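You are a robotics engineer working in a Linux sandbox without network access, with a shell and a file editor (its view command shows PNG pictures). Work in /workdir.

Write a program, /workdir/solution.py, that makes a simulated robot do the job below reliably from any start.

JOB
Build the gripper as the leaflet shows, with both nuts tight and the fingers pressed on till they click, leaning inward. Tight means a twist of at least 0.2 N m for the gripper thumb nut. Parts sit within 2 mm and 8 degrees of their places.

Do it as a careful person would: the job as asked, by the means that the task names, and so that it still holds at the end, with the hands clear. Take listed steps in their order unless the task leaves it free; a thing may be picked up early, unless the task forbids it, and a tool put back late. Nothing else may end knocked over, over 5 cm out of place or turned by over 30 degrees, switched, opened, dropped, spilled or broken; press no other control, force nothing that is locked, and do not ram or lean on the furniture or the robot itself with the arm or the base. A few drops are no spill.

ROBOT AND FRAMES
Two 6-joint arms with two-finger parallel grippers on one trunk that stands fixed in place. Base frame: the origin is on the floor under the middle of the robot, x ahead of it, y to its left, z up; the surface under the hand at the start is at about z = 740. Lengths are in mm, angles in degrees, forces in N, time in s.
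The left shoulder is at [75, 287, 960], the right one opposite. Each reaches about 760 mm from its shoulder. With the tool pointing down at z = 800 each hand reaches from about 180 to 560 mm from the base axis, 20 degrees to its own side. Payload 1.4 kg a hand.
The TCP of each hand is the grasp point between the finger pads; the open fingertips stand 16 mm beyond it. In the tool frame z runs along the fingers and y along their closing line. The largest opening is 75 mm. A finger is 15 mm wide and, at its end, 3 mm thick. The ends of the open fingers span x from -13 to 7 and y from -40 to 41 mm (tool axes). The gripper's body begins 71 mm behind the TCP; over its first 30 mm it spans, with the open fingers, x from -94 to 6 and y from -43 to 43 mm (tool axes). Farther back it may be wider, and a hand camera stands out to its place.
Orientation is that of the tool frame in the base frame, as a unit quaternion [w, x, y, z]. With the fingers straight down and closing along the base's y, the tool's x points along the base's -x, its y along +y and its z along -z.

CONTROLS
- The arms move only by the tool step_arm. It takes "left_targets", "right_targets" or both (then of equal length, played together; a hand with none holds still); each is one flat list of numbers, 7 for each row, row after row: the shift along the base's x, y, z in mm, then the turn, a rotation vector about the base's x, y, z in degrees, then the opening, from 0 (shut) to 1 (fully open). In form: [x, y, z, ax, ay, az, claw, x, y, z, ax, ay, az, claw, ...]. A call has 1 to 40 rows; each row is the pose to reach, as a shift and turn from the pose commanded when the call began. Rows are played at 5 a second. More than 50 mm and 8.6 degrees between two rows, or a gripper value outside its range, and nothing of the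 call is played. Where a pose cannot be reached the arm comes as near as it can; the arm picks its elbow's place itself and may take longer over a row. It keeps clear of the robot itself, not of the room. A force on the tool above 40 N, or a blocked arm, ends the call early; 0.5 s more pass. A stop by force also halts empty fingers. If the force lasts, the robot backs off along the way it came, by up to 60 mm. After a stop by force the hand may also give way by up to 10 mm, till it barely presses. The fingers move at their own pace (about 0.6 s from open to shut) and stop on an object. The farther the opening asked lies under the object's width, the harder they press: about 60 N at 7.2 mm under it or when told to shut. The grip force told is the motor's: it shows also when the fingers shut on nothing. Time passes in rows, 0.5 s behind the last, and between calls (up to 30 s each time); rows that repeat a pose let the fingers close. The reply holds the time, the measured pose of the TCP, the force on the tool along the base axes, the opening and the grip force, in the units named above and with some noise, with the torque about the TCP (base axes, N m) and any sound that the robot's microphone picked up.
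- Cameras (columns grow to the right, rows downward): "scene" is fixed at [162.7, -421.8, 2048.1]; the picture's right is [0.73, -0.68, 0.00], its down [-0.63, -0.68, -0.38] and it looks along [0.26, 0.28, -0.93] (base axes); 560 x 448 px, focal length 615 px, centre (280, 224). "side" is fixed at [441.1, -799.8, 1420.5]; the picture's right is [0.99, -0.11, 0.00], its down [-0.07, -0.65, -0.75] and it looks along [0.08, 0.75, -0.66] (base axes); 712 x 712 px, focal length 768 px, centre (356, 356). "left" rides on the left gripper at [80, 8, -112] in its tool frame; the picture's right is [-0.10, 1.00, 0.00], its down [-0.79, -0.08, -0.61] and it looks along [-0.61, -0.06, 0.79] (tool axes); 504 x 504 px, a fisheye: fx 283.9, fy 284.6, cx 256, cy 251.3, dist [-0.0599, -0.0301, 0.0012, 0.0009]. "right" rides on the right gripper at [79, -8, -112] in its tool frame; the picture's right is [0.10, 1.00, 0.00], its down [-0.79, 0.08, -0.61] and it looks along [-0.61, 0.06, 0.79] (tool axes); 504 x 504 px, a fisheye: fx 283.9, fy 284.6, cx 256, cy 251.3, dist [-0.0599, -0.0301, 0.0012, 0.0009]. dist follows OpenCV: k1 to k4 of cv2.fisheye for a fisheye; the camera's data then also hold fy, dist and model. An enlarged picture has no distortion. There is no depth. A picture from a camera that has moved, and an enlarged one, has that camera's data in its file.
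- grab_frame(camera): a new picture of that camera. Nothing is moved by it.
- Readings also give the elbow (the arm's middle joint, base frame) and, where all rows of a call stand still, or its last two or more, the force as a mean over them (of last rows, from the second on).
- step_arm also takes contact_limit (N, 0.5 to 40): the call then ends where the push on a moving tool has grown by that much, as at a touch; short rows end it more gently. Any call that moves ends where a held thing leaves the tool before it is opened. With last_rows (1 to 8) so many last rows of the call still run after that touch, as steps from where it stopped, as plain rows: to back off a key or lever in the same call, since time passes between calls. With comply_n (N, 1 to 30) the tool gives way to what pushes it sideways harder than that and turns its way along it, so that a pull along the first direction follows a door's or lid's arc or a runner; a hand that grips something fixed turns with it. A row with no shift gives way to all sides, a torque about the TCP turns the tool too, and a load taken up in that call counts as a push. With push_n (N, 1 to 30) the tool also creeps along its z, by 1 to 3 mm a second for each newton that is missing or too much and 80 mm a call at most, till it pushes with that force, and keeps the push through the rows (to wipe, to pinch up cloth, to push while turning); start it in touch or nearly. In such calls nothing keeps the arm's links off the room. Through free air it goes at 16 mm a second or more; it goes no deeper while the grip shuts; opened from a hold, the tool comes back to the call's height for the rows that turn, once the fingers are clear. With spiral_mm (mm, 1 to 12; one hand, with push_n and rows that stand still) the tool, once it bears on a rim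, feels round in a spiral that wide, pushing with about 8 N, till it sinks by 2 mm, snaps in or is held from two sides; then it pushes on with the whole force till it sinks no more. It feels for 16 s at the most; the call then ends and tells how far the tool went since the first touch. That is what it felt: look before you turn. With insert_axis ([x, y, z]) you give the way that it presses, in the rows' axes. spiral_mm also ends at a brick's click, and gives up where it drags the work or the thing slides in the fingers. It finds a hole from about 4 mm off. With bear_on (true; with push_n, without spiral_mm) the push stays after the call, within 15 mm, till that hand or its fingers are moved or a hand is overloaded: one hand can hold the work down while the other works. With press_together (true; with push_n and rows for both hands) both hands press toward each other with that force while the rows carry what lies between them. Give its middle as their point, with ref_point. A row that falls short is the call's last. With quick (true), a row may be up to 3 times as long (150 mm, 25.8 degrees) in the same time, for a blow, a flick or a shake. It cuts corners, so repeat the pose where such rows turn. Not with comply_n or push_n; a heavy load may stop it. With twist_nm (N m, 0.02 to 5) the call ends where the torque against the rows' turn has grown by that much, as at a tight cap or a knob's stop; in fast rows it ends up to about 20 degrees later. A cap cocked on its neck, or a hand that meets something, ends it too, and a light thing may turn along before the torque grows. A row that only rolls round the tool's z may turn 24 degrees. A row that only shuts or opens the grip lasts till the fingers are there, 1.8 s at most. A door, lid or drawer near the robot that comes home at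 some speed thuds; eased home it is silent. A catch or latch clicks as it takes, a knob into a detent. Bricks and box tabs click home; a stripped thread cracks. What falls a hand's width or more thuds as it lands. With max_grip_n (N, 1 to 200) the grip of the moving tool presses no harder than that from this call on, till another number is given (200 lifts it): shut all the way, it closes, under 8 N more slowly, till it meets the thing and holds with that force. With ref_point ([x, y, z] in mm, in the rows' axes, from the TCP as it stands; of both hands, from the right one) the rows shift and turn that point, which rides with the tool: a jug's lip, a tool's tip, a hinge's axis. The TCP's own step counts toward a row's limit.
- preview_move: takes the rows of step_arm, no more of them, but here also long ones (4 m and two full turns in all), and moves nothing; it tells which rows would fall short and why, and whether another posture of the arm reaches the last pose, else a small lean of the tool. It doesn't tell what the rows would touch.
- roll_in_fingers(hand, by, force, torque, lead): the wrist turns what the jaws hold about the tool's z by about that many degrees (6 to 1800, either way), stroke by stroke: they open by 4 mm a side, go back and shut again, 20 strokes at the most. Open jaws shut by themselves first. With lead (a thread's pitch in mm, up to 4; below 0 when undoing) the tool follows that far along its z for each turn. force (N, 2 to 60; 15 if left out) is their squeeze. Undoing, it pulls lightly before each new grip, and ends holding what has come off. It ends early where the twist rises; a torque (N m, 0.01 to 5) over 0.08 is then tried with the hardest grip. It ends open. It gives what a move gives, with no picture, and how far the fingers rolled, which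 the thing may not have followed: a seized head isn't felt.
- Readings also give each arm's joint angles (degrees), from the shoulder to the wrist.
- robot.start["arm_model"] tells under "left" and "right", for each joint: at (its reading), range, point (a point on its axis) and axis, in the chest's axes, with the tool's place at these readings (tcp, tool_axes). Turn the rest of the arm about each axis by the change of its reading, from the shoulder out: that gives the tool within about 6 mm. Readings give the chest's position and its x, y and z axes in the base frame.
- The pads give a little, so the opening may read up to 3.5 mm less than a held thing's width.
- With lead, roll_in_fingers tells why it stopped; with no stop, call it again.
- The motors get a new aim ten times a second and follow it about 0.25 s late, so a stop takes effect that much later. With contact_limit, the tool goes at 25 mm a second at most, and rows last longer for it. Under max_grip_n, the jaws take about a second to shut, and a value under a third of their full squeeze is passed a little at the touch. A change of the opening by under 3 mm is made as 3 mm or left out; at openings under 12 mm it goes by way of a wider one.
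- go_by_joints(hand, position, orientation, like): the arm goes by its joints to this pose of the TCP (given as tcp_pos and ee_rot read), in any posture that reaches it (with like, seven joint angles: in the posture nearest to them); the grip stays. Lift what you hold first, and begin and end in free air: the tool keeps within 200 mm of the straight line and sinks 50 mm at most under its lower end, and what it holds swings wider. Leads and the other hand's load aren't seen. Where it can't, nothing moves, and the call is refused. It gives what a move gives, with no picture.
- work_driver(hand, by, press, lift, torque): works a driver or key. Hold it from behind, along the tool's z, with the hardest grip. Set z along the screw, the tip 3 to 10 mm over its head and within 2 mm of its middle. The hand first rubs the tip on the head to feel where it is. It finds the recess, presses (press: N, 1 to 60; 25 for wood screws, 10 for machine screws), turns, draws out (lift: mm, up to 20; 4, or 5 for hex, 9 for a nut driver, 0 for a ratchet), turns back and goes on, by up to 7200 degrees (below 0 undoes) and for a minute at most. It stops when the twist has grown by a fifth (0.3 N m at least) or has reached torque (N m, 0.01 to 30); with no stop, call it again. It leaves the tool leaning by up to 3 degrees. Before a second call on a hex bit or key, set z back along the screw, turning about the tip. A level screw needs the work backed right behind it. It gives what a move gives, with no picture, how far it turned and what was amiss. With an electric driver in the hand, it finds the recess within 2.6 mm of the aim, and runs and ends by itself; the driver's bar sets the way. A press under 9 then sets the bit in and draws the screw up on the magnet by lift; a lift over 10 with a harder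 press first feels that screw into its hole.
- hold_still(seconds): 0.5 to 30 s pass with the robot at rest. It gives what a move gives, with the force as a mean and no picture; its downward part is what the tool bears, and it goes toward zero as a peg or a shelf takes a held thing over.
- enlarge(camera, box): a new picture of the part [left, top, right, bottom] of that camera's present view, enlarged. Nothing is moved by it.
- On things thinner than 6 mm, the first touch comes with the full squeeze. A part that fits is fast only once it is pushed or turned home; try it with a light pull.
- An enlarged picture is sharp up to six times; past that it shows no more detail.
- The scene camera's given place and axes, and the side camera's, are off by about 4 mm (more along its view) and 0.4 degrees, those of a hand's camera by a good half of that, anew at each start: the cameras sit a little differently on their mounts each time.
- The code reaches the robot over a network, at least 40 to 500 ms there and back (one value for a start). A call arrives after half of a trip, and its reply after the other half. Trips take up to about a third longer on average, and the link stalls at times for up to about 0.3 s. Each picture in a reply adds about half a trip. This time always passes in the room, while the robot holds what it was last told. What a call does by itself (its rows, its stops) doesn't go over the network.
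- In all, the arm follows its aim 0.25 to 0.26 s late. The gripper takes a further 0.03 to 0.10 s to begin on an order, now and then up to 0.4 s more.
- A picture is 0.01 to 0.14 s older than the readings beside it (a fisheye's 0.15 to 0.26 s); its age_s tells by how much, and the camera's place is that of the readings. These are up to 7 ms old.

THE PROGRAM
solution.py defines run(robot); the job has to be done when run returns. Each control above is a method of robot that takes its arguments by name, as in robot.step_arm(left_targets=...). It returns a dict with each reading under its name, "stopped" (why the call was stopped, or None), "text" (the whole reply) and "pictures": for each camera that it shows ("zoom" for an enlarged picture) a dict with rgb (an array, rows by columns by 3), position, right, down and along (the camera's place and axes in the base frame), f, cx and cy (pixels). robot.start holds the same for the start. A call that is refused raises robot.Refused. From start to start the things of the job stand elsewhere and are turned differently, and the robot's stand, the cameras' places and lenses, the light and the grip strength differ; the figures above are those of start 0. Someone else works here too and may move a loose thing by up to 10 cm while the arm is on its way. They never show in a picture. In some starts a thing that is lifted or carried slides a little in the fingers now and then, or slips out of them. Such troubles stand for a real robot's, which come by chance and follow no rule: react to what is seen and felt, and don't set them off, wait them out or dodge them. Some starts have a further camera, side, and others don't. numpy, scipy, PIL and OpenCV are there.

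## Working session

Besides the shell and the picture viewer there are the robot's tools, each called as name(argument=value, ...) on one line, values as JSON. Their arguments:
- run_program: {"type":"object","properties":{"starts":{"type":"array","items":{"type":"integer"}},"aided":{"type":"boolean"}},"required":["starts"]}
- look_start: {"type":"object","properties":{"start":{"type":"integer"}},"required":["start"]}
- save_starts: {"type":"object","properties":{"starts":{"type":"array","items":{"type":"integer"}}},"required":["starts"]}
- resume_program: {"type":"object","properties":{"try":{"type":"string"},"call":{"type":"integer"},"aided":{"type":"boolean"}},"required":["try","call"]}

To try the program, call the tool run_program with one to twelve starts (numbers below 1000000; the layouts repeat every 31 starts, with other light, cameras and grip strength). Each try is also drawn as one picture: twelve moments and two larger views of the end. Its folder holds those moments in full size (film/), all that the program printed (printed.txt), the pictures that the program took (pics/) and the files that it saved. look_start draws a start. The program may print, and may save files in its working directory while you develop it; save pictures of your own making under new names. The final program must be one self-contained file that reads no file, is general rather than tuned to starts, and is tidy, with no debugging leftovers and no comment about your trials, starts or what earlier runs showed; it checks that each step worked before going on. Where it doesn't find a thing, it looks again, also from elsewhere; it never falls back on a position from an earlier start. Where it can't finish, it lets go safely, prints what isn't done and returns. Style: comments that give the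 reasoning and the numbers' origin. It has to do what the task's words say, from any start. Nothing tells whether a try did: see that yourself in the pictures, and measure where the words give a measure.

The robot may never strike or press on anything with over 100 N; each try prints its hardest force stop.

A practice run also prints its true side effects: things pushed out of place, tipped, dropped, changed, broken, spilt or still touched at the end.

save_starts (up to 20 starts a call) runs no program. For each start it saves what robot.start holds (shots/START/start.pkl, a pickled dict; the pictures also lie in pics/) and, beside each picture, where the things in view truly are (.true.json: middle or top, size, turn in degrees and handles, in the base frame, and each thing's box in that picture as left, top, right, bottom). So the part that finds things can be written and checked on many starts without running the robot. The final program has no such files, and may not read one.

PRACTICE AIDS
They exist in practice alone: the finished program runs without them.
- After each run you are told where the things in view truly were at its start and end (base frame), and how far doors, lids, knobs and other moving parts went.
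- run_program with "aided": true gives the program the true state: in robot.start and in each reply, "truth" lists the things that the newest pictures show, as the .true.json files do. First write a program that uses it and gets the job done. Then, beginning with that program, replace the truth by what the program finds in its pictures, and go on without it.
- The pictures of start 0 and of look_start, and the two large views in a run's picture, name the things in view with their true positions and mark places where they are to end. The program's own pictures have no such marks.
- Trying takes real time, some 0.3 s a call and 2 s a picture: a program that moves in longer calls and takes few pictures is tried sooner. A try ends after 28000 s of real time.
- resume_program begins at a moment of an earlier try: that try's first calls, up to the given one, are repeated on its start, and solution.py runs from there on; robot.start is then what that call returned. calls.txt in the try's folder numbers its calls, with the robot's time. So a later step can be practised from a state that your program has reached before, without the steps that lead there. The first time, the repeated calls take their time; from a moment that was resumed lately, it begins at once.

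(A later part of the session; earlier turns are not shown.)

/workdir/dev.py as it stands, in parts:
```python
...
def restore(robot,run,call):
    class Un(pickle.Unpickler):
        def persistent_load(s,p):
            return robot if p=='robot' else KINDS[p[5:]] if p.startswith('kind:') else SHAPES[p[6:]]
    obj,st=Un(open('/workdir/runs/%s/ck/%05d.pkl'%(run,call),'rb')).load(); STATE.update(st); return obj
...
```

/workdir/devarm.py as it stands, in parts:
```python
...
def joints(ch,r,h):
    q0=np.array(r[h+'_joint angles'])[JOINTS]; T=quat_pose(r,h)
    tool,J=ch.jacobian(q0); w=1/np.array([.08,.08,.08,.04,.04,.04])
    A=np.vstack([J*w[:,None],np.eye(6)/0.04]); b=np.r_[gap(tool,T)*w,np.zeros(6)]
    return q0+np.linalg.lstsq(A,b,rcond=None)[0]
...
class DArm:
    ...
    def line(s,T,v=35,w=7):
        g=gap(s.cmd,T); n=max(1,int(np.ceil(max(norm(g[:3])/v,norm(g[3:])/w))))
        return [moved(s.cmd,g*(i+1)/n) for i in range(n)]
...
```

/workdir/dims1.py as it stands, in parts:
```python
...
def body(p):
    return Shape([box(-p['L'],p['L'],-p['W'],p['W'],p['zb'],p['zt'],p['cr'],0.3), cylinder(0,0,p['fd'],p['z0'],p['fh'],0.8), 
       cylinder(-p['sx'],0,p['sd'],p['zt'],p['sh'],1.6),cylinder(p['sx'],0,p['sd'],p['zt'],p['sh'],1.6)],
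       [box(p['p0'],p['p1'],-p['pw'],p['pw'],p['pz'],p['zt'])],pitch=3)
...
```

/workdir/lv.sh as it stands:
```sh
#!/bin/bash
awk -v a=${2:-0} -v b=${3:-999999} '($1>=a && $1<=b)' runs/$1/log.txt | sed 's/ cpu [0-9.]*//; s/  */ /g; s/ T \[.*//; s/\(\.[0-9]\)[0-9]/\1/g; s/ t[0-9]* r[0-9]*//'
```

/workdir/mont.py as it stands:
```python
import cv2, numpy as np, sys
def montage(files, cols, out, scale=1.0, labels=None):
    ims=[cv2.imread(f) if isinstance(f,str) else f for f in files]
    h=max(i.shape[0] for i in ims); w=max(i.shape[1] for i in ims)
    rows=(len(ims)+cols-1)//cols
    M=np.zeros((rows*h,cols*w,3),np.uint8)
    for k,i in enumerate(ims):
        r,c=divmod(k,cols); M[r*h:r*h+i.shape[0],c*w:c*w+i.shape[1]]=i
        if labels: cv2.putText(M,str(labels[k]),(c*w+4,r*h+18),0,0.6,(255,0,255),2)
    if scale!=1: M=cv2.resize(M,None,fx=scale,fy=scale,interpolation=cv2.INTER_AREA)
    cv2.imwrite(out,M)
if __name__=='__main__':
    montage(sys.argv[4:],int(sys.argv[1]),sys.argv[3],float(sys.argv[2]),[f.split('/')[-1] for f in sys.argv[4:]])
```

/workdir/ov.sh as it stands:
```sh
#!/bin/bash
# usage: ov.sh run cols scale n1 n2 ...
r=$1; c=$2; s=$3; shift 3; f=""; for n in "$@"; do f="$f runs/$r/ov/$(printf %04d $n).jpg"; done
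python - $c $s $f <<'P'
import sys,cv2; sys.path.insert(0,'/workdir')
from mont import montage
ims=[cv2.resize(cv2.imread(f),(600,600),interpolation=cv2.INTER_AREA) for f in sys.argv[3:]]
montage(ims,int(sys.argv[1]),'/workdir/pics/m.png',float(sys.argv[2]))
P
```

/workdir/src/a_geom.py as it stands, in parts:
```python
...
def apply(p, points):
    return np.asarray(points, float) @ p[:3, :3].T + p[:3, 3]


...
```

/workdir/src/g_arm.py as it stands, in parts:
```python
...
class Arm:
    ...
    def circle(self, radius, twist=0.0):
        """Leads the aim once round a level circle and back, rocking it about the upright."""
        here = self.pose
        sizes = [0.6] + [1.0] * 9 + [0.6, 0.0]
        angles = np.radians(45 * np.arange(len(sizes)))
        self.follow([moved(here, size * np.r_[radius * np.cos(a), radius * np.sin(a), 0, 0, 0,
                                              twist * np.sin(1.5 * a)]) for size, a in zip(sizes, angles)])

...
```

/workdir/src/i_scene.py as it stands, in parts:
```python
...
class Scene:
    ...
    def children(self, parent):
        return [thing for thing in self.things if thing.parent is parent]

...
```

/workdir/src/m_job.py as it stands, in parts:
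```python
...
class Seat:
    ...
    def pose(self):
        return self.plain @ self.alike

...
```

```bash
cd /workdir; ./lv.sh 025_start992 165 196 | cut -c1-200; grep touched runs/025_start99[2345]/log.txt | grep servo | cut -c1-120
```

```text
165 m36 servo +0 held q 0.7 n 138 d [0.0 0.0 -0.0 0.0 0.0 0.0] sd [0.0 0.1 0.1] sw 0.8%
165 m37 body +0 q 0.7 n 120 d [0.1 -0.3 -0.1 -0.1 -0.0 -0.0] sd [0.1 0.1 0.1] sw -0.5%
166 l at [319.7 -12.5 819.7] moved [-0.1 -0.2 0.1 -0.0 -0.0 0.0] aim+ [-0.2 -0.3 -0.5] lead [-0.6 1.4 -3.5] w 19.4 F [0.5 0.6 0.8]
167 l at [319.5 -12.8 819.1] moved [-0.1 -0.2 -0.5 -0.0 -0.0 0.0] aim+ [-0.1 -0.2 -0.8] lead [-0.7 1.6 -3.7] w 19.4 F [-0.5 0.7 0.8]
168 l at [319.5 -12.8 819.1] moved [0.0 0.0 -0.0 0.0 0.0 -0.0] aim+ [-0.1 -0.0 -1.4] lead [-0.8 1.5 -5.2] w 19.4 F [1.0 0.8 0.9]
169 l at [319.5 -13.0 817.7] moved [-0.0 -0.2 -1.3 -0.1 -0.0 -0.0] aim+ [-0.1 -0.0 -1.4] lead [-0.9 1.8 -5.3] w 19.4 F [-0.2 0.4 2.1]
170 l at [318.6 -12.0 812.9] moved [-0.8 1.0 -4.7 -0.1 -0.0 -0.0] aim+ [-0.0 0.1 -1.4] lead [-0.1 1.0 -2.4] w 19.4 F [2.2 -3.6 -1.3]
171 l at [319.2 -12.8 811.9] moved [0.6 -0.7 -0.9 -0.1 -0.1 -0.0] aim+ [-0.0 -0.0 -3.5] lead [-0.9 1.5 -4.6] w 19.4 F [-1.3 1.4 1.6]
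172 l at [319.2 -12.6 809.1] moved [-0.0 0.2 -2.8 -0.1 -0.0 0.0] aim+ [-0.2 0.2 -3.5] lead [-1.3 1.3 -5.2] w 19.4 F [0.2 0.5 1.3]
173 l at [319.2 -12.6 806.3] moved [0.0 -0.0 -2.7 -0.0 -0.0 -0.0] aim+ [-0.1 0.1 -3.5] lead [-1.5 1.4 -6.0] w 19.4 F [0.4 -0.6 2.2]
174 l at [319.2 -12.6 802.3] moved [-0.0 -0.0 -4.0 0.0 0.0 -0.0] aim+ [-0.2 0.1 -3.5] lead [-1.3 1.9 -5.4] w 19.4 F [0.9 -0.7 0.8]
175 l at [318.9 -12.2 798.5] moved [-0.2 0.4 -3.8 -0.0 -0.0 -0.0] aim+ [-0.1 0.1 -3.5] lead [-1.3 1.6 -5.1] w 19.4 F [0.1 -0.7 0.9]
176 l at [318.8 -11.9 798.0] moved [-0.1 0.2 -0.4 0.0 0.0 0.0] aim+ [-0.0 -0.0 -1.8] lead [-1.4 1.3 -6.5] w 19.4 F [-0.6 -0.7 2.4]
177 l at [318.9 -11.9 797.7] moved [0.0 0.0 -0.2 0.0 -0.0 -0.0] aim+ [-0.0 0.0 -1.6] lead [-1.6 1.1 -7.8] w 19.4 F [-1.9 1.7 3.9]
178 l at [318.6 -12.0 797.6] moved [-0.3 -0.0 -0.1 0.0 0.0 0.0] aim+ [-0.0 0.0 -1.5] lead [-0.9 1.8 -9.7] w 19.4 F [0.5 -1.0 3.9]
179 l at [318.7 -12.1 797.7] moved [0.1 -0.1 0.1 -0.0 -0.0 -0.0] aim+ [-0.0 0.0 -1.5] lead [-1.1 1.7 -11.1] w 19.4 F [0.2 -0.3 4.2]
180 l at [318.7 -12.1 797.7] moved [-0.0 0.0 -0.0 0.0 0.0 0.0] aim+ [-0.0 0.0 -1.5] lead [-1.0 1.7 -12.4] w 19.4 F [2.1 -2.3 7.3]
181 l at [318.7 -12.1 797.7] moved [0.0 0.0 -0.0 0.0 0.0 -0.0] aim+ [-0.0 0.0 -1.5] lead [-1.1 1.7 -13.9] w 19.4 F [-0.6 -1.4 6.0]
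182 l at [318.8 -12.1 797.6] moved [0.1 -0.0 -0.0 -0.0 -0.0 0.0] aim+ [-0.0 0.0 -1.5] lead [-1.6 1.3 -15.1] w 19.4 F [-0.7 0.1 7.0]
183 l at [318.7 -12.1 797.6] moved [-0.0 -0.0 -0.0 0.0 0.0 -0.0] aim+ [-0.0 0.0 -1.5] lead [-1.1 1.8 -16.6] w 19.4 F [-0.7 0.4 7.2]
184 m38 servo +0 held q 0.6 n 103 d [0.0 0.0 0.0 0.2 -0.1 -0.1] sd [0.0 0.1 0.2] sw 0.8%
184 m39 body +0 q 0.6 n 110 d [0.0 -1.0 -0.3 -0.1 -0.0 -0.0] sd [0.1 0.1 0.1] sw -0.6%
184 touched servo [0.1 1.0 5.2 0.2 -0.5 0.2]
185 l at [319.3 -12.3 797.9] moved [0.1 -0.2 -0.0 0.1 -0.0 -0.0] aim+ [0.0 -0.0 0.0] lead [-1.1 1.8 -16.4] w 19.4 F [-1.8 3.0 7.0]
186 l at [319.3 -12.3 798.4] moved [0.0 -0.0 0.4 0.0 0.0 0.0] aim+ [0.2 -0.1 8.2] lead [-1.3 1.3 -9.1] w 19.4 F [0.1 1.2 1.9]
187 l at [319.1 -12.1 798.2] moved [-0.1 0.1 -0.2 0.0 0.0 -0.0] aim+ [-0.0 0.0 -1.8] lead [-1.1 1.6 -10.6] w 19.4 F [1.2 0.3 4.1]
188 l at [319.0 -11.9 798.0] moved [-0.1 0.2 -0.2 0.0 0.0 0.0] aim+ [-0.0 0.0 -1.6] lead [-1.4 1.3 -12.2] w 19.4 F [0.2 0.4 5.0]
189 l at [319.0 -12.0 798.0] moved [0.0 -0.0 -0.0 -0.0 -0.0 -0.0] aim+ [-0.0 0.0 -1.5] lead [-1.7 1.1 -13.7] w 19.4 F [-0.5 0.4 5.7]
190 l at [319.1 -12.1 798.0] moved [0.0 -0.1 0.0 -0.0 -0.0 0.0] aim+ [-0.0 0.0 -1.5] lead [-1.3 1.6 -15.0] w 19.4 F [-0.1 0.0 6.7]
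191 l at [319.1 -12.1 798.0] moved [-0.0 0.0 -0.0 0.0 0.0 -0.0] aim+ [-0.0 0.0 -1.5] lead [-1.6 1.5 -16.6] w 19.4 F [0.6 -0.5 7.2]
192 l at [319.0 -11.9 797.8] moved [-0.1 0.1 -0.2 0.0 0.0 -0.0] aim+ [-0.0 0.0 -1.5] lead [-1.7 1.4 -17.9] w 19.4 F [0.5 -1.2 7.5]
193 l at [319.0 -11.9 797.7] moved [0.0 0.0 -0.0 0.0 -0.0 -0.0] aim+ [-0.0 0.0 -1.5] lead [-1.9 1.4 -19.3] w 19.4 F [-0.5 -1.3 8.8]
194 l at [319.1 -12.0 797.8] moved [0.0 -0.1 0.0 -0.0 -0.0 0.0] aim+ [-0.0 0.0 -1.4] lead [-1.9 1.4 -20.8] w 19.4 F [-0.1 -0.5 9.6]
195 m40 servo +0 held q 0.6 n 101 d [-0.0 -0.0 -0.0 -0.1 0.0 0.0] sd [0.0 0.2 0.2] sw 0.7%
195 m41 body +0 q 0.6 n 109 d [-0.1 0.0 -0.5 -0.0 0.0 0.0] sd [0.1 0.1 0.1] sw -0.7%
195 touched servo [0.1 1.2 5.3 0.2 -0.5 0.1]
196 l at [319.8 -12.2 798.2] moved [0.7 -0.3 0.0 0.0 -0.1 -0.0] aim+ [-0.0 0.0 -0.0] lead [-2.1 1.4 -20.7] w 19.4 F [-0.9 -0.3 8.2]
runs/025_start992/log.txt:184 t235 r309 touched servo [0.16 1.09 5.24 0.20 -0.54 0.23]
runs/025_start992/log.txt:195 t248 r331 touched servo [0.18 1.23 5.34 0.28 -0.51 0.16]
runs/025_start992/log.txt:205 t260 r348 touched servo [0.32 1.03 5.25 0.43 -0.52 0.12]
runs/025_start992/log.txt:215 t272 r367 touched servo [0.42 0.85 5.11 0.47 -0.65 0.14]
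runs/025_start992/log.txt:225 t284 r385 touched servo [0.51 0.80 5.39 0.45 -0.83 0.13]
runs/025_start992/log.txt:270 t331 r462 touched servo [0.51 0.41 5.18 0.50 0.03 0.09]
runs/025_start992/log.txt:281 t344 r483 touched servo [0.61 0.63 5.20 0.73 -0.21 0.03]
runs/025_start992/log.txt:291 t356 r502 touched servo [0.67 0.53 5.36 0.91 -0.44 0.12]
runs/025_start992/log.txt:302 t370 r520 touched servo [0.70 0.59 5.34 0.97 -0.50 0.21]
runs/025_start992/log.txt:313 t383 r538 touched servo [0.75 0.23 5.17 0.70 -0.53 0.28]
runs/025_start992/log.txt:364 t436 r617 touched servo [0.37 0.69 5.33 0.48 0.41 -0.13]
runs/025_start992/log.txt:375 t449 r636 touched servo [0.61 0.59 5.37 0.25 0.00 -0.08]
runs/025_start992/log.txt:386 t462 r655 touched servo [0.59 0.50 5.24 0.19 -0.13 -0.16]
runs/025_start992/log.txt:397 t475 r674 touched servo [0.63 0.46 5.17 0.10 -0.22 -0.12]
runs/025_start992/log.txt:409 t489 r696 touched servo [0.53 0.35 4.99 0.18 -0.09 -0.24]
runs/025_start992/log.txt:546 t642 r916 touched servo [0.45 -0.77 -0.27 -0.17 -0.45 0.03]
runs/025_start993/log.txt:176 t210 r279 touched servo [-0.00 0.19 2.42 -0.75 -0.57 0.01]
runs/025_start994/log.txt:198 t200 r275 touched servo [0.29 -0.17 1.63 0.29 0.20 -0.00]
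runs/025_start995/log.txt:188 t207 r283 touched servo [0.14 -0.82 2.03 -1.25 -0.74 0.34]
```

```bash
cd /workdir; ./ov.sh 025_start992 3 0.9 28 30 31 36 38 46
```

```text
(no output)
```

View /workdir/pics/m.png

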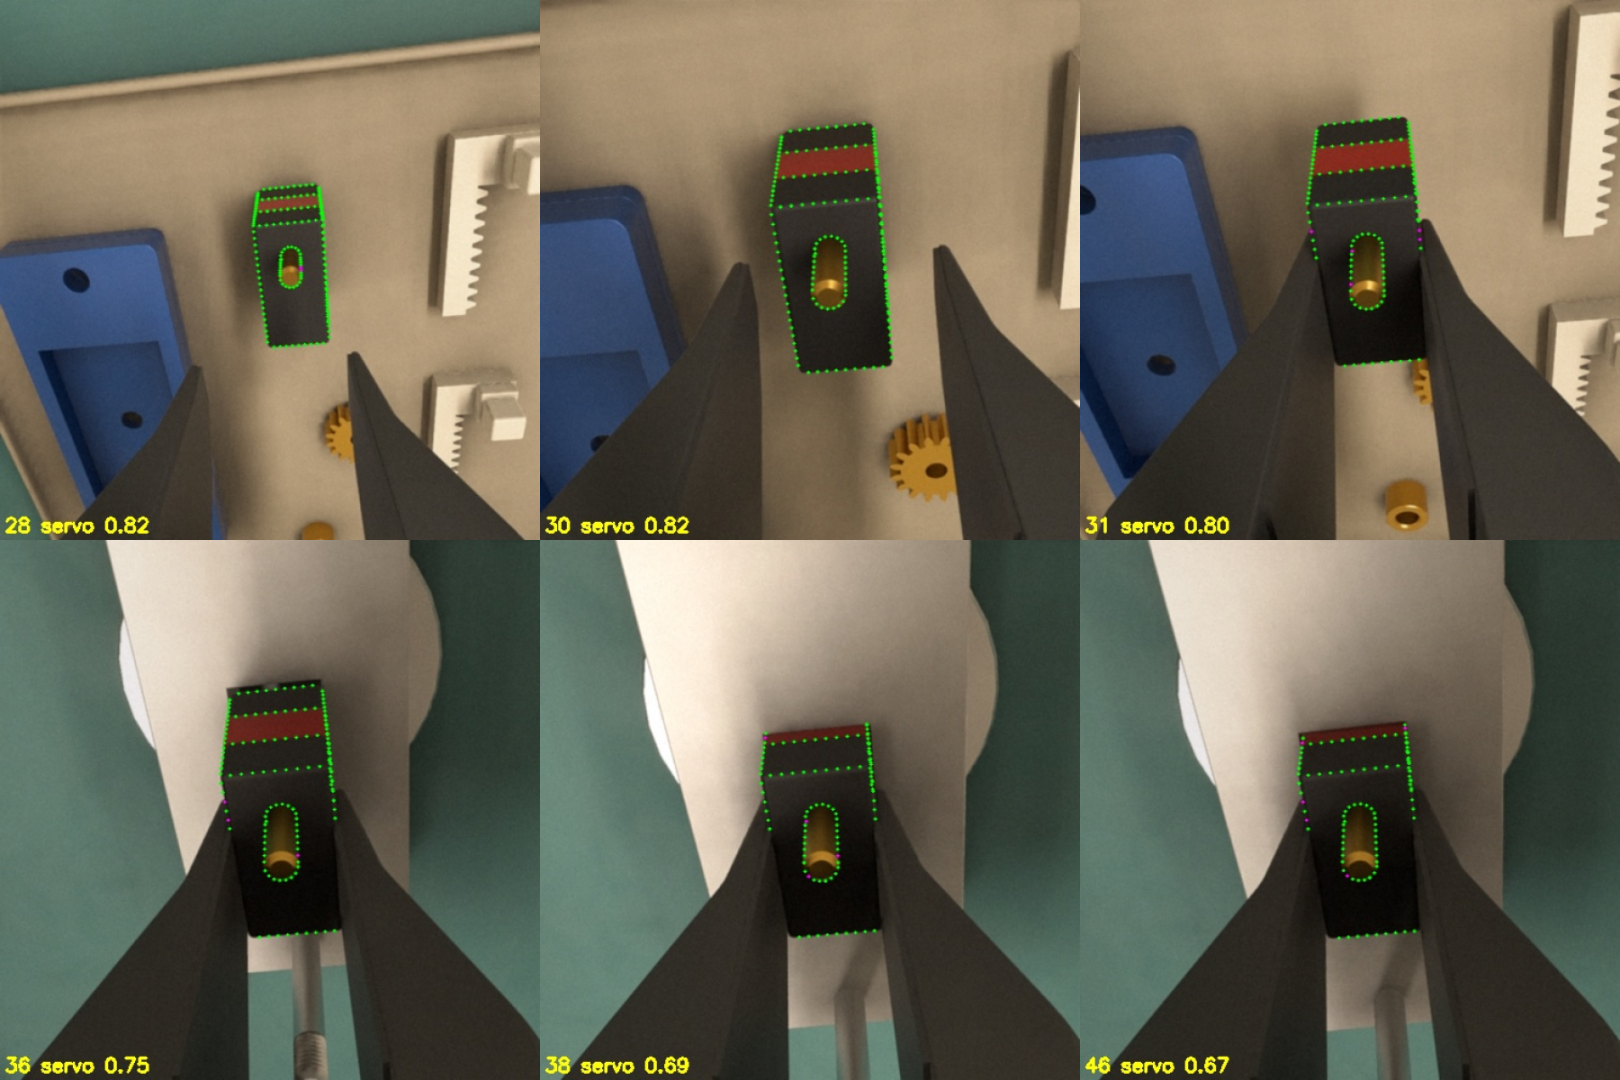

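```bash
cd /workdir; cat > an12.py <<'E'
from dev import *
import sys
run,call=sys.argv[1],int(sys.argv[2])
sc=restore(None,run,call)
for a in sc.arms:
    for t in sc.children(a):
        print(t.name,'tool in part',inv(t.local)[:3,3],'\n',inv(t.local)[:3,:3], 'jaw end',apply(inv(t.local),[PAD_X,0,16]))
    print(a.hand,a.pose[:3,3],a.width,'cam',a.camera.belief.mean[a.camera.span])
print(sc.body.pose)
E
python an12.py 025_start992 138; grep CHECKPOINT runs/025_start992/log.txt | head -12; ./lv.sh 025_start992 124 138 | cut -c1-170
```

```text
servo tool in part [ 0.42  0.13 37.31] 
 [[ 1.   -0.   -0.  ]
 [-0.   -1.   -0.01]
 [-0.    0.01 -1.  ]] jaw end [-0.61 -0.02 21.31]
left [539.69  89.73 811.64] 19.4 cam [ 0.62 -1.87 -1.59 -0.6  -0.05  0.17]
right [ 212.57 -478.24  989.72] 74.9 cam [-2.02 -0.85  2.81  0.42  0.8   0.46]
[[  0.    -1.     0.   319.99]
 [  1.     0.    -0.    -1.43]
 [  0.     0.     1.   739.7 ]
 [  0.     0.     0.     1.  ]]
0 t0 r0 CHECKPOINT 0 step 0 finding the parts
44 t63 r93 CHECKPOINT 44 step 1 servo 1
138 t182 r234 CHECKPOINT 138 held servo
415 t497 r705 CHECKPOINT 415 trouble
498 t590 r837 CHECKPOINT 498 held servo
555 t650 r929 CHECKPOINT 555 step 2 spacer 1
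577 t681 r981 CHECKPOINT 577 held spacer
637 t748 r1086 CHECKPOINT 637 step 3 spacer 2
659 t779 r1123 CHECKPOINT 659 held spacer
716 t839 r1225 CHECKPOINT 716 step 4 frame 1
785 t933 r1361 CHECKPOINT 785 held frame
846 t1003 r1511 CHECKPOINT 846 step 5 pinion 1
124 m30 servo +0 q 0.8 n 187 d [-0.3 0.0 -0.0 0.0 0.0 0.0] sd [0.1 0.1 0.2] sw -0.1%
125 l at [538.9 88.6 793.3] moved [0.4 -0.0 0.0 -0.0 -0.1 -0.0] aim+ [0.9 0.3 -2.0] lead [0.2 0.8 -8.2] w 36.1 F [-2.7 1.5 0.6]
126 l at [537.8 88.9 789.1] moved [-1.0 0.3 -4.1 0.1 0.3 -0.0] aim+ [0.6 0.3 -2.0] lead [1.6 0.3 -6.0] w 36.1 F [-6.4 2.7 0.8]
127 l at [539.6 88.3 787.6] moved [1.7 -0.5 -1.5 -0.0 -0.1 0.0] aim+ [1.2 0.1 -0.0] lead [1.5 0.8 -4.1] w 36.1 F [-8.1 3.0 1.3]
128 l at [540.7 87.9 787.8] moved [1.0 -0.4 0.1 -0.0 -0.1 -0.0] aim+ [0.1 0.4 -0.0] lead [0.5 1.5 -4.3] w 36.1 F [-7.9 2.9 -0.1]
129 l at [541.0 87.9 788.0] moved [0.3 -0.0 0.2 -0.0 -0.0 -0.0] aim+ [-0.4 0.7 0.0] lead [-0.4 1.9 -4.5] w 36.1 F [0.0 -0.3 0.3]
130 l at [540.9 88.0 787.8] moved [-0.1 0.1 -0.2 0.0 0.0 0.0] aim+ [-0.6 0.7 0.0] lead [-1.0 2.5 -4.3] w 36.1 F [-3.3 1.0 0.2]
131 l at [541.1 88.1 787.6] moved [0.2 0.0 -0.2 -0.0 -0.0 0.0] aim+ [-0.5 0.7 0.0] lead [-1.8 3.1 -4.1] w 36.1 F [2.5 -1.2 1.6]
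132 l at [538.0 89.5 780.9] moved [-3.1 1.4 -6.6 0.1 0.5 0.0] aim+ [0.0 0.0 0.0] lead [0.7 1.8 2.1] w 19.8 F [-3.4 -0.6 0.5]
133 l at [537.1 89.9 782.0] moved [-0.8 0.4 1.1 0.0 0.2 0.0] aim+ [0.0 0.0 4.0] lead [2.3 1.1 5.3] w 19.8 F [-1.5 0.8 -0.8]
134 l at [535.6 90.5 784.2] moved [-1.5 0.5 2.1 0.1 0.4 0.0] aim+ [0.8 -0.4 7.9] lead [5.1 0.2 11.5] w 20.1 F [0.8 -1.9 -1.5]
135 l at [536.4 90.4 794.0] moved [0.8 -0.1 9.7 -0.0 -0.1 -0.0] aim+ [2.1 -0.9 12.9] lead [6.4 -0.8 14.6] w 19.4 F [-3.5 0.8 -2.9]
136 l at [537.9 90.2 804.1] moved [1.4 -0.1 10.1 -0.0 -0.3 0.0] aim+ [1.3 -0.8 13.1] lead [6.7 -0.4 17.6] w 19.4 F [-10.2 3.6 -3.2]
137 l at [539.9 89.6 811.1] moved [1.9 -0.6 6.9 -0.1 -0.4 0.0] aim+ [0.0 -0.6 6.8] lead [4.9 -0.3 17.3] w 19.4 F [12.1 -4.7 -2.3]
138 m31 servo +0 held q 0.8 n 134 d [-0.0 -0.3 -0.3 -0.1 -0.3 0.1] sd [0.1 0.2 0.2] sw 0.5%
138 CHECKPOINT 138 held servo
```

```bash
cd /workdir; cat > an13.py <<'E'
import numpy as np,sys
np.set_printoptions(precision=2,suppress=True,linewidth=200)
d=np.loadtxt('runs/%s/joints.txt'%sys.argv[1]); a,b=int(sys.argv[2]),int(sys.argv[3])
last={}
for r in d:
    q,aim=r[3:9],r[9:15]; s=r[1]
    if s in last and a<=r[0]<=b: print(int(r[0]),'dt %.1f'%(r[2]-last[s][2]),'dq',q-last[s][0],'daim',aim-last[s][1],'lead',aim-q)
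    last[s]=(q,aim,r[2])
E
python an13.py 025_start992 120 137; python an13.py 025_start992 160 176
```

```text
120 dt 1.5 dq [-0.01  0.06  0.89 -1.38 -0.02  0.03] daim [-0.07  0.56  0.73 -1.3   0.   -0.07] lead [ 0.09  0.69  0.56 -0.64  0.16  0.15]
121 dt 1.0 dq [-0.01  0.25  1.31 -1.61  0.    0.  ] daim [-0.06  0.2   1.44 -1.64  0.   -0.06] lead [ 0.04  0.64  0.68 -0.67  0.16  0.09]
122 dt 1.0 dq [-0.1   0.12  1.32 -1.27 -0.   -0.03] daim [-0.06  0.15  0.91 -1.06  0.   -0.06] lead [ 0.07  0.66  0.27 -0.46  0.16  0.06]
123 dt 1.1 dq [ 0.05  0.28  0.1  -0.12  0.01  0.01] daim [-0.06  0.29 -0.15 -0.15  0.   -0.06] lead [-0.04  0.68  0.02 -0.48  0.15 -0.02]
125 dt 1.5 dq [-0.06  0.01 -0.04 -0.12  0.01 -0.01] daim [-0.07  0.41 -0.35 -0.06  0.   -0.07] lead [-0.05  1.08 -0.29 -0.43  0.14 -0.07]
126 dt 1.0 dq [-0.05  0.46  0.02 -0.09 -0.01 -0.03] daim [-0.06  0.31 -0.14 -0.17  0.   -0.06] lead [-0.06  0.92 -0.44 -0.5   0.15 -0.1 ]
127 dt 1.0 dq [-0.    0.49 -0.51 -0.08  0.03  0.06] daim [-0.06  0.4  -0.79  0.37  0.01 -0.06] lead [-0.11  0.84 -0.73 -0.05  0.13 -0.22]
128 dt 1.0 dq [-0.04  0.14 -0.3  -0.02 -0.02 -0.01] daim [-0.06  0.   -0.01  0.    0.   -0.06] lead [-0.13  0.71 -0.44 -0.02  0.15 -0.27]
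129 dt 1.0 dq [-0.04  0.02 -0.09  0.    0.03 -0.02] daim [-0.06 -0.26  0.5  -0.25  0.   -0.06] lead [-0.15  0.43  0.15 -0.27  0.12 -0.31]
130 dt 1.1 dq [-0.01  0.01  0.02  0.    0.   -0.01] daim [-0.06 -0.34  0.66 -0.32  0.   -0.06] lead [-0.19  0.08  0.8  -0.6   0.11 -0.36]
131 dt 1.2 dq [-0.02  0.05 -0.05 -0.03  0.   -0.  ] daim [-0.05 -0.3   0.59 -0.29  0.   -0.05] lead [-0.22 -0.27  1.43 -0.86  0.11 -0.41]
132 dt 2.2 dq [-0.04 -0.01  1.42 -0.98 -0.04  0.01] daim [0. 0. 0. 0. 0. 0.] lead [-0.18 -0.26  0.01  0.12  0.16 -0.42]
133 dt 1.0 dq [-0.02 -0.09 -0.08  0.55 -0.01 -0.  ] daim [-0.   -0.26 -0.4   0.67 -0.   -0.  ] lead [-0.17 -0.44 -0.32  0.23  0.16 -0.42]
134 dt 1.0 dq [ 0.02 -0.09 -0.28  0.88  0.03  0.01] daim [ 0.02 -0.49 -0.85  1.1   0.   -0.  ] lead [-0.18 -0.84 -0.89  0.46  0.14 -0.43]
135 dt 1.3 dq [-0.05 -0.47 -1.31  1.67 -0.03 -0.08] daim [ 0.01 -0.79 -1.33  1.46 -0.02 -0.01] lead [-0.12 -1.16 -0.91  0.25  0.15 -0.36]
136 dt 1.2 dq [ 0.15 -0.56 -1.22  1.42  0.21  0.02] daim [ 0.03 -0.79 -1.39  1.63 -0.    0.06] lead [-0.23 -1.39 -1.08  0.46 -0.06 -0.33]
137 dt 1.2 dq [ 0.01 -0.32 -0.94  0.76  0.02  0.06] daim [ 0.03 -0.38 -0.79  0.98 -0.12  0.03] lead [-0.21 -1.45 -0.92  0.67 -0.2  -0.36]
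160 dt 1.0 dq [ 0.06 -0.05  0.15 -0.18  0.    0.06] daim [ 0.06 -0.18  0.44 -0.25  0.    0.06] lead [-0.1   0.4   0.55 -0.44  0.15  0.15]
161 dt 1.0 dq [ 0.04  0.08  0.3  -0.17  0.04  0.01] daim [ 0.05 -0.18  0.31 -0.14  0.    0.06] lead [-0.08  0.15  0.55 -0.41  0.11  0.19]
162 dt 1.1 dq [ 0.   -0.02  0.06 -0.03 -0.    0.  ] daim [ 0.05 -0.02  0.02 -0.02 -0.01  0.05] lead [-0.03  0.15  0.52 -0.4   0.1   0.24]
163 dt 1.0 dq [-0.01 -0.01  0.01  0.   -0.04  0.  ] daim [ 0.05  0.   -0.01 -0.01 -0.02  0.05] lead [ 0.02  0.16  0.5  -0.42  0.13  0.29]
164 dt 1.0 dq [ 0.1  -0.   -0.02 -0.01  0.    0.1 ] daim [ 0.05  0.01 -0.02 -0.01 -0.02  0.05] lead [-0.03  0.18  0.49 -0.42  0.11  0.24]
166 dt 1.6 dq [ 0.05  0.03 -0.01 -0.02  0.03  0.02] daim [ 0.04  0.02  0.08 -0.16 -0.04  0.04] lead [-0.04  0.16  0.59 -0.56  0.04  0.26]
167 dt 1.0 dq [ 0.03  0.07  0.01 -0.12 -0.04  0.08] daim [ 0.02  0.02  0.14 -0.22 -0.04  0.02] lead [-0.06  0.11  0.72 -0.66  0.04  0.2 ]
168 dt 1.0 dq [-0.02 -0.    0.    0.    0.   -0.01] daim [-0.    0.07  0.23 -0.35 -0.04  0.  ] lead [-0.04  0.18  0.95 -1.01 -0.    0.21]
169 dt 1.0 dq [ 0.04  0.02  0.27 -0.43  0.02  0.02] daim [ 0.    0.07  0.23 -0.35 -0.04  0.  ] lead [-0.09  0.23  0.91 -0.93 -0.06  0.19]
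170 dt 1.0 dq [ 0.02 -0.06  1.17 -1.28  0.01  0.01] daim [-0.01  0.08  0.21 -0.31 -0.01 -0.01] lead [-0.11  0.37 -0.05  0.04 -0.08  0.18]
171 dt 1.1 dq [-0.05  0.16  0.01 -0.32 -0.02 -0.02] daim [ 0.    0.31  0.3  -0.61  0.    0.01] lead [-0.05  0.52  0.24 -0.26 -0.06  0.21]
172 dt 1.0 dq [-0.05  0.1   0.51 -0.73 -0.    0.05] daim [ 0.01  0.25  0.41 -0.66  0.    0.01] lead [ 0.01  0.67  0.14 -0.19 -0.05  0.17]
173 dt 1.0 dq [-0.01  0.2   0.31 -0.57  0.   -0.  ] daim [ 0.01  0.28  0.36 -0.64  0.    0.01] lead [ 0.02  0.76  0.19 -0.26 -0.06  0.18]
174 dt 1.0 dq [ 0.07  0.41  0.27 -0.64 -0.01 -0.03] daim [ 0.01  0.28  0.35 -0.64  0.    0.01] lead [-0.04  0.63  0.27 -0.25 -0.05  0.23]
175 dt 1.0 dq [ 0.    0.18  0.62 -0.88  0.03 -0.  ] daim [ 0.01  0.29  0.35 -0.64  0.    0.01] lead [-0.03  0.74 -0.   -0.01 -0.08  0.24]
176 dt 1.0 dq [-0.05  0.06  0.01 -0.   -0.03  0.05] daim [ 0.01  0.19  0.11 -0.29  0.01  0.01] lead [ 0.02  0.87  0.09 -0.29 -0.03  0.2 ]
```

```bash
cd /workdir; cat > an14.py <<'E'
import numpy as np,sys,cv2
np.set_printoptions(precision=2,suppress=True,linewidth=200)
from mont import montage
ims=[]
for run in sys.argv[1:]:
    d=np.loadtxt('runs/%s/joints.txt'%run)
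    for s in (1,-1):
        e=d[d[:,1]==s]; q,aim=e[:,3:9],e[:,9:15]
        dq,da=np.diff(q,axis=0),np.diff(aim,axis=0); before=(aim[1:]-q[:-1]); after=(aim-q)[1:]
        small=np.abs(da).max(1)<1.2
        print(run,s,'n',small.sum(),'overs',[(int(((np.abs(dq[:,j])-np.abs(da[:,j])>0.4)&small).sum())) for j in range(6)],'max',np.array([(np.abs(dq[:,j])-np.abs(da[:,j]))[small].max() for j in range(6)]))
        for j in (1,2,3):
            im=np.full((300,300,3),255,np.uint8); cv2.line(im,(150,0),(150,300),(200,200,200)); cv2.line(im,(0,150),(300,150),(200,200,200))
            for k in (-2,-1,1,2): cv2.line(im,(150+50*k,145),(150+50*k,155),(0,0,0)); cv2.line(im,(145,150+50*k),(155,150+50*k),(0,0,0))
            for b,m in zip(before[small,j],dq[small,j]): cv2.circle(im,(int(150+50*b),int(150-50*m)),1,(200,0,0),-1)
            cv2.putText(im,'%s %d j%d'%(run[-4:],s,j),(5,15),0,0.5,(0,0,0)); ims.append(im)
montage(ims,6,'pics/m.png',1.0)
E
python an14.py 025_start992 025_start993 025_start994 025_start995
```

```text
025_start992 1 n 632 overs [0, 8, 25, 20, 1, 1] max [0.23 1.38 1.42 2.03 0.44 0.51]
025_start992 -1 n 509 overs [3, 9, 30, 30, 10, 11] max [0.6  1.15 1.15 1.95 1.5  0.95]
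025_start993 1 n 446 overs [0, 16, 24, 20, 2, 3] max [0.32 0.95 1.79 3.02 0.41 0.49]
025_start993 -1 n 736 overs [0, 29, 42, 49, 12, 11] max [0.39 2.38 4.84 2.19 1.52 0.98]
025_start994 1 n 474 overs [0, 14, 27, 23, 1, 2] max [0.19 1.26 1.99 1.23 0.45 0.46]
025_start994 -1 n 789 overs [0, 16, 39, 42, 8, 13] max [0.31 0.97 2.07 1.18 1.9  1.33]
025_start995 1 n 561 overs [0, 5, 32, 19, 4, 1] max [0.17 0.75 1.23 1.51 0.92 0.44]
025_start995 -1 n 1051 overs [0, 10, 19, 25, 3, 9] max [0.4  0.85 1.47 1.07 1.54 0.65]
```

View /workdir/pics/m.png

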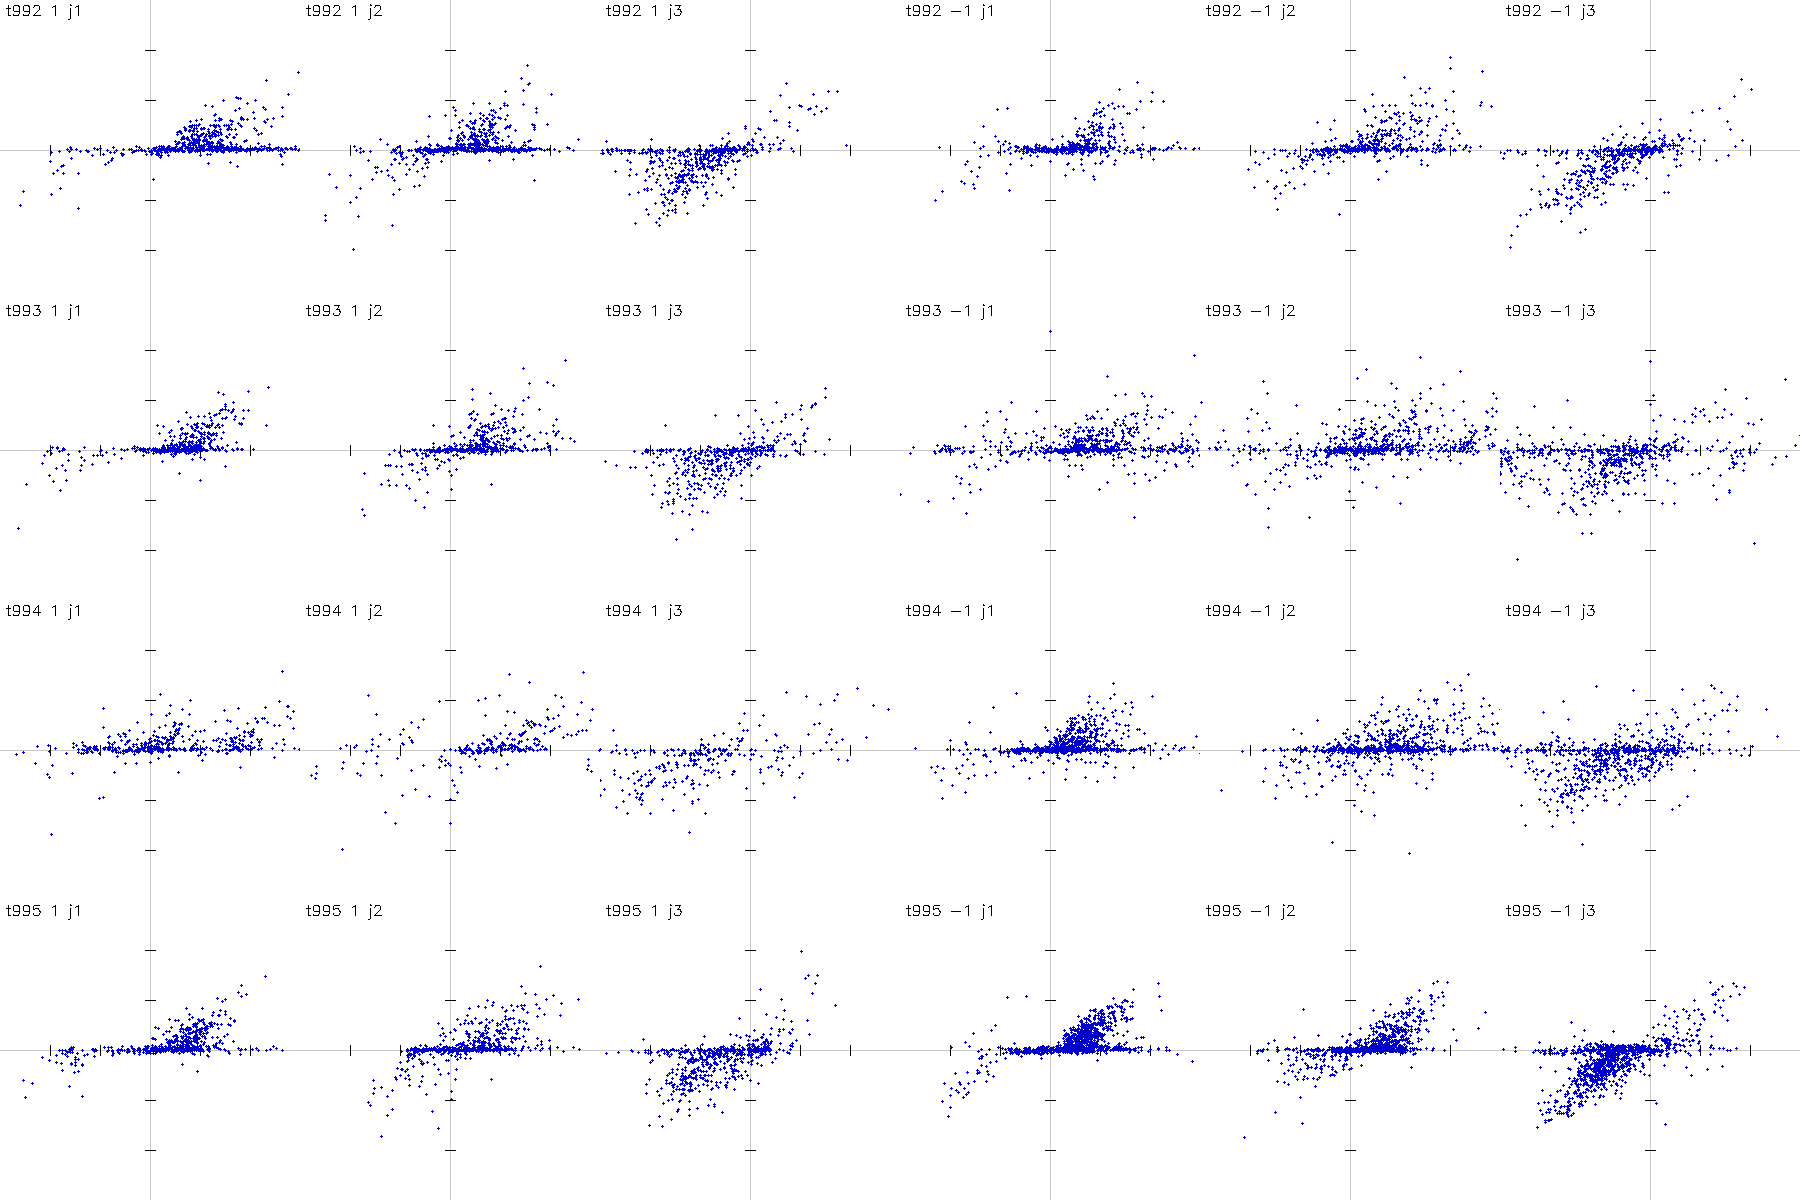

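```bash
cd /workdir; cat > an15.py <<'E'
import numpy as np,sys
np.set_printoptions(precision=2,suppress=True,linewidth=200)
for run in sys.argv[1:]:
    d=np.loadtxt('runs/%s/joints.txt'%run)
    for s in (1,-1):
        e=d[d[:,1]==s]; q,aim=e[:,3:9],e[:,9:15]
        big=np.r_[False,np.abs(np.diff(aim,axis=0)).max(1)>15]
        print(run,s)
        idx=np.flatnonzero(big)
        for ch in np.array_split(idx,7):
            if len(ch): print('  calls %4d-%4d'%(e[ch[0],0],e[ch[-1],0]),'lead mean',np.median((aim-q)[ch],0),'sd',(aim-q)[ch].std(0))
E
python an15.py 025_start992 025_start993 025_start994
```

```text
025_start992 1
  calls   35- 140 lead mean [ 0.24  0.39 -0.23 -0.04  0.21  0.42] sd [0.33 0.86 0.35 0.43 0.32 0.47]
  calls  143- 323 lead mean [ 0.01 -1.04 -0.02 -0.26 -0.25  0.18] sd [0.25 1.03 0.9  0.72 0.1  0.37]
  calls  422- 499 lead mean [ 0.15  0.49 -0.21  0.01 -0.17  0.02] sd [0.21 0.58 0.49 0.38 0.17 0.54]
  calls  502- 638 lead mean [ 0.02 -0.93  0.3  -0.8   0.07  0.43] sd [0.19 1.08 0.17 0.22 0.2  0.54]
  calls  660- 761 lead mean [-0.02  0.85 -0.44 -0.38  0.19  0.57] sd [0.19 0.84 0.56 0.37 0.19 0.43]
  calls  786- 912 lead mean [ 0.02 -0.06  0.08 -0.81  0.16  0.36] sd [0.1  1.24 0.48 0.45 0.18 0.5 ]
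  calls  937-1055 lead mean [-0.03  0.28 -0.11 -0.37 -0.36  0.24] sd [0.16 1.15 0.84 0.4  0.26 0.6 ]
025_start992 -1
  calls   41-1311 lead mean [ 0.26  0.36 -0.63  0.06  0.29  0.27] sd [0.25 1.55 0.72 0.61 0.49 0.23]
  calls 1316-1478 lead mean [ 0.14  0.32  0.24 -0.19  0.31 -0.1 ] sd [0.16 0.73 0.55 0.71 0.2  0.57]
  calls 1481-1532 lead mean [ 0.05 -0.68  0.31 -0.34  0.16 -0.14] sd [0.1  0.53 0.25 0.24 0.29 0.53]
  calls 1535-1581 lead mean [ 0.01 -0.51  0.4  -0.57  0.17 -0.2 ] sd [0.1  0.49 0.26 0.47 0.15 0.44]
  calls 1584-1684 lead mean [ 0.35 -0.43  0.84 -1.03  0.19  1.06] sd [0.26 0.7  0.49 1.31 0.32 0.62]
  calls 1687-1729 lead mean [ 0.33 -0.4   0.81 -1.67  0.48  1.17] sd [0.14 0.44 0.13 0.9  0.25 0.61]
  calls 1732-1796 lead mean [ 0.28 -0.57  0.68 -0.86  0.38  0.89] sd [0.35 0.31 0.65 0.95 0.35 0.78]
025_start993 1
  calls   33-  38 lead mean [-0.21  0.74 -0.2   0.17  0.21  0.15] sd [0.19 0.85 0.55 0.53 0.37 0.34]
  calls   98- 186 lead mean [ 0.3   0.15  0.4   0.1  -0.27  0.4 ] sd [0.37 0.92 1.05 0.58 0.38 0.29]
  calls  209- 292 lead mean [ 0.27 -1.16  0.71 -0.21  0.    0.37] sd [0.26 1.18 0.55 0.15 0.13 0.44]
  calls  295- 375 lead mean [ 0.11  0.54 -0.49  0.15 -0.32  0.26] sd [0.27 0.14 0.66 0.29 0.93 0.52]
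  calls  401- 497 lead mean [-0.17  0.2   0.29 -0.54  0.04 -0.41] sd [0.28 0.37 1.07 0.75 0.2  0.34]
  calls  525- 595 lead mean [0.25 0.34 0.   0.06 0.2  0.17] sd [0.31 1.04 0.33 0.04 0.07 0.27]
  calls  669- 733 lead mean [-0.18 -0.77  0.5   0.38 -0.01 -0.12] sd [0.24 1.13 0.45 0.3  0.07 0.3 ]
025_start993 -1
  calls   39- 796 lead mean [ 0.43 -0.28 -0.58 -0.56  1.18 -0.09] sd [1.26 1.77 2.18 2.21 0.98 1.33]
  calls  819-1009 lead mean [ 0.06  0.66 -3.08  1.8   1.9  -0.22] sd [1.19 2.27 2.97 2.99 1.75 1.35]
  calls 1012-1065 lead mean [-1.28 -0.94 -2.12  1.87 -0.51 -1.75] sd [0.52 2.85 4.37 4.4  1.27 0.16]
  calls 1068-1176 lead mean [-0.06 -0.03 -0.3   0.02 -0.15 -0.3 ] sd [0.67 2.34 2.98 2.68 0.88 1.02]
  calls 1185-1289 lead mean [-0.05  0.2   0.43 -0.29 -0.38 -0.2 ] sd [0.28 0.4  0.32 0.54 0.53 0.87]
  calls 1299-1397 lead mean [-0.01  0.11  0.04  0.13 -0.08  0.36] sd [0.2  0.39 0.29 0.3  0.58 0.82]
  calls 1422-2019 lead mean [ 0.07  0.33  0.5   0.06 -0.24  0.66] sd [0.4  0.75 0.74 0.55 0.37 0.42]
025_start994 1
  calls   11-  57 lead mean [-0.31  0.57 -0.57 -0.28  0.    0.  ] sd [0.25 0.53 0.55 0.27 0.5  0.26]
  calls  124- 230 lead mean [ 0.01 -1.3   0.78 -0.93  0.27  0.01] sd [0.12 1.59 1.71 1.38 0.31 0.49]
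  calls  292- 396 lead mean [-0.21 -0.01  0.67 -0.68  0.02 -0.26] sd [0.21 1.56 2.06 1.31 0.17 0.53]
  calls  397- 512 lead mean [ 0.32 -0.94  2.04 -1.33  1.4   0.92] sd [0.58 1.82 2.52 1.89 0.95 0.3 ]
  calls  555- 630 lead mean [ 0.84 -1.29  4.91 -4.62  1.12  0.88] sd [0.71 1.62 1.94 1.98 0.75 0.58]
  calls  656-1925 lead mean [ 0.93 -2.43  6.38 -5.2   1.42  1.53] sd [0.43 0.4  1.93 1.69 0.44 0.5 ]
  calls 1956-2051 lead mean [ 0.86 -2.38  4.51 -3.07  1.97  1.79] sd [0.49 1.65 2.12 1.99 0.24 0.61]
025_start994 -1
  calls   14- 853 lead mean [ 0.18  0.15 -0.22 -0.14 -0.04  0.35] sd [0.4  1.37 0.62 0.65 0.33 0.34]
  calls  856- 950 lead mean [ 0.33 -0.59  0.41  0.11 -0.01  0.73] sd [0.1  0.56 0.83 1.01 0.17 0.64]
  calls  959-1029 lead mean [ 0.34 -0.85  0.58 -0.49  0.05  0.17] sd [0.24 0.65 0.51 0.88 0.2  0.62]
  calls 1053-1134 lead mean [ 0.06 -0.77  0.89 -1.15  0.02  0.25] sd [0.16 0.56 0.37 0.6  0.17 0.7 ]
  calls 1137-1192 lead mean [ 0.05 -0.73  0.85 -0.79  0.02  0.36] sd [0.09 0.48 0.34 0.68 0.13 0.64]
  calls 1214-1454 lead mean [-0.17  0.18  0.79 -0.38 -0.43  1.17] sd [0.45 1.25 0.32 1.35 0.6  0.41]
  calls 1482-1920 lead mean [-0.2  -0.62  1.23 -0.69 -0.1   0.96] sd [0.38 0.67 0.66 0.47 0.39 0.54]
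```

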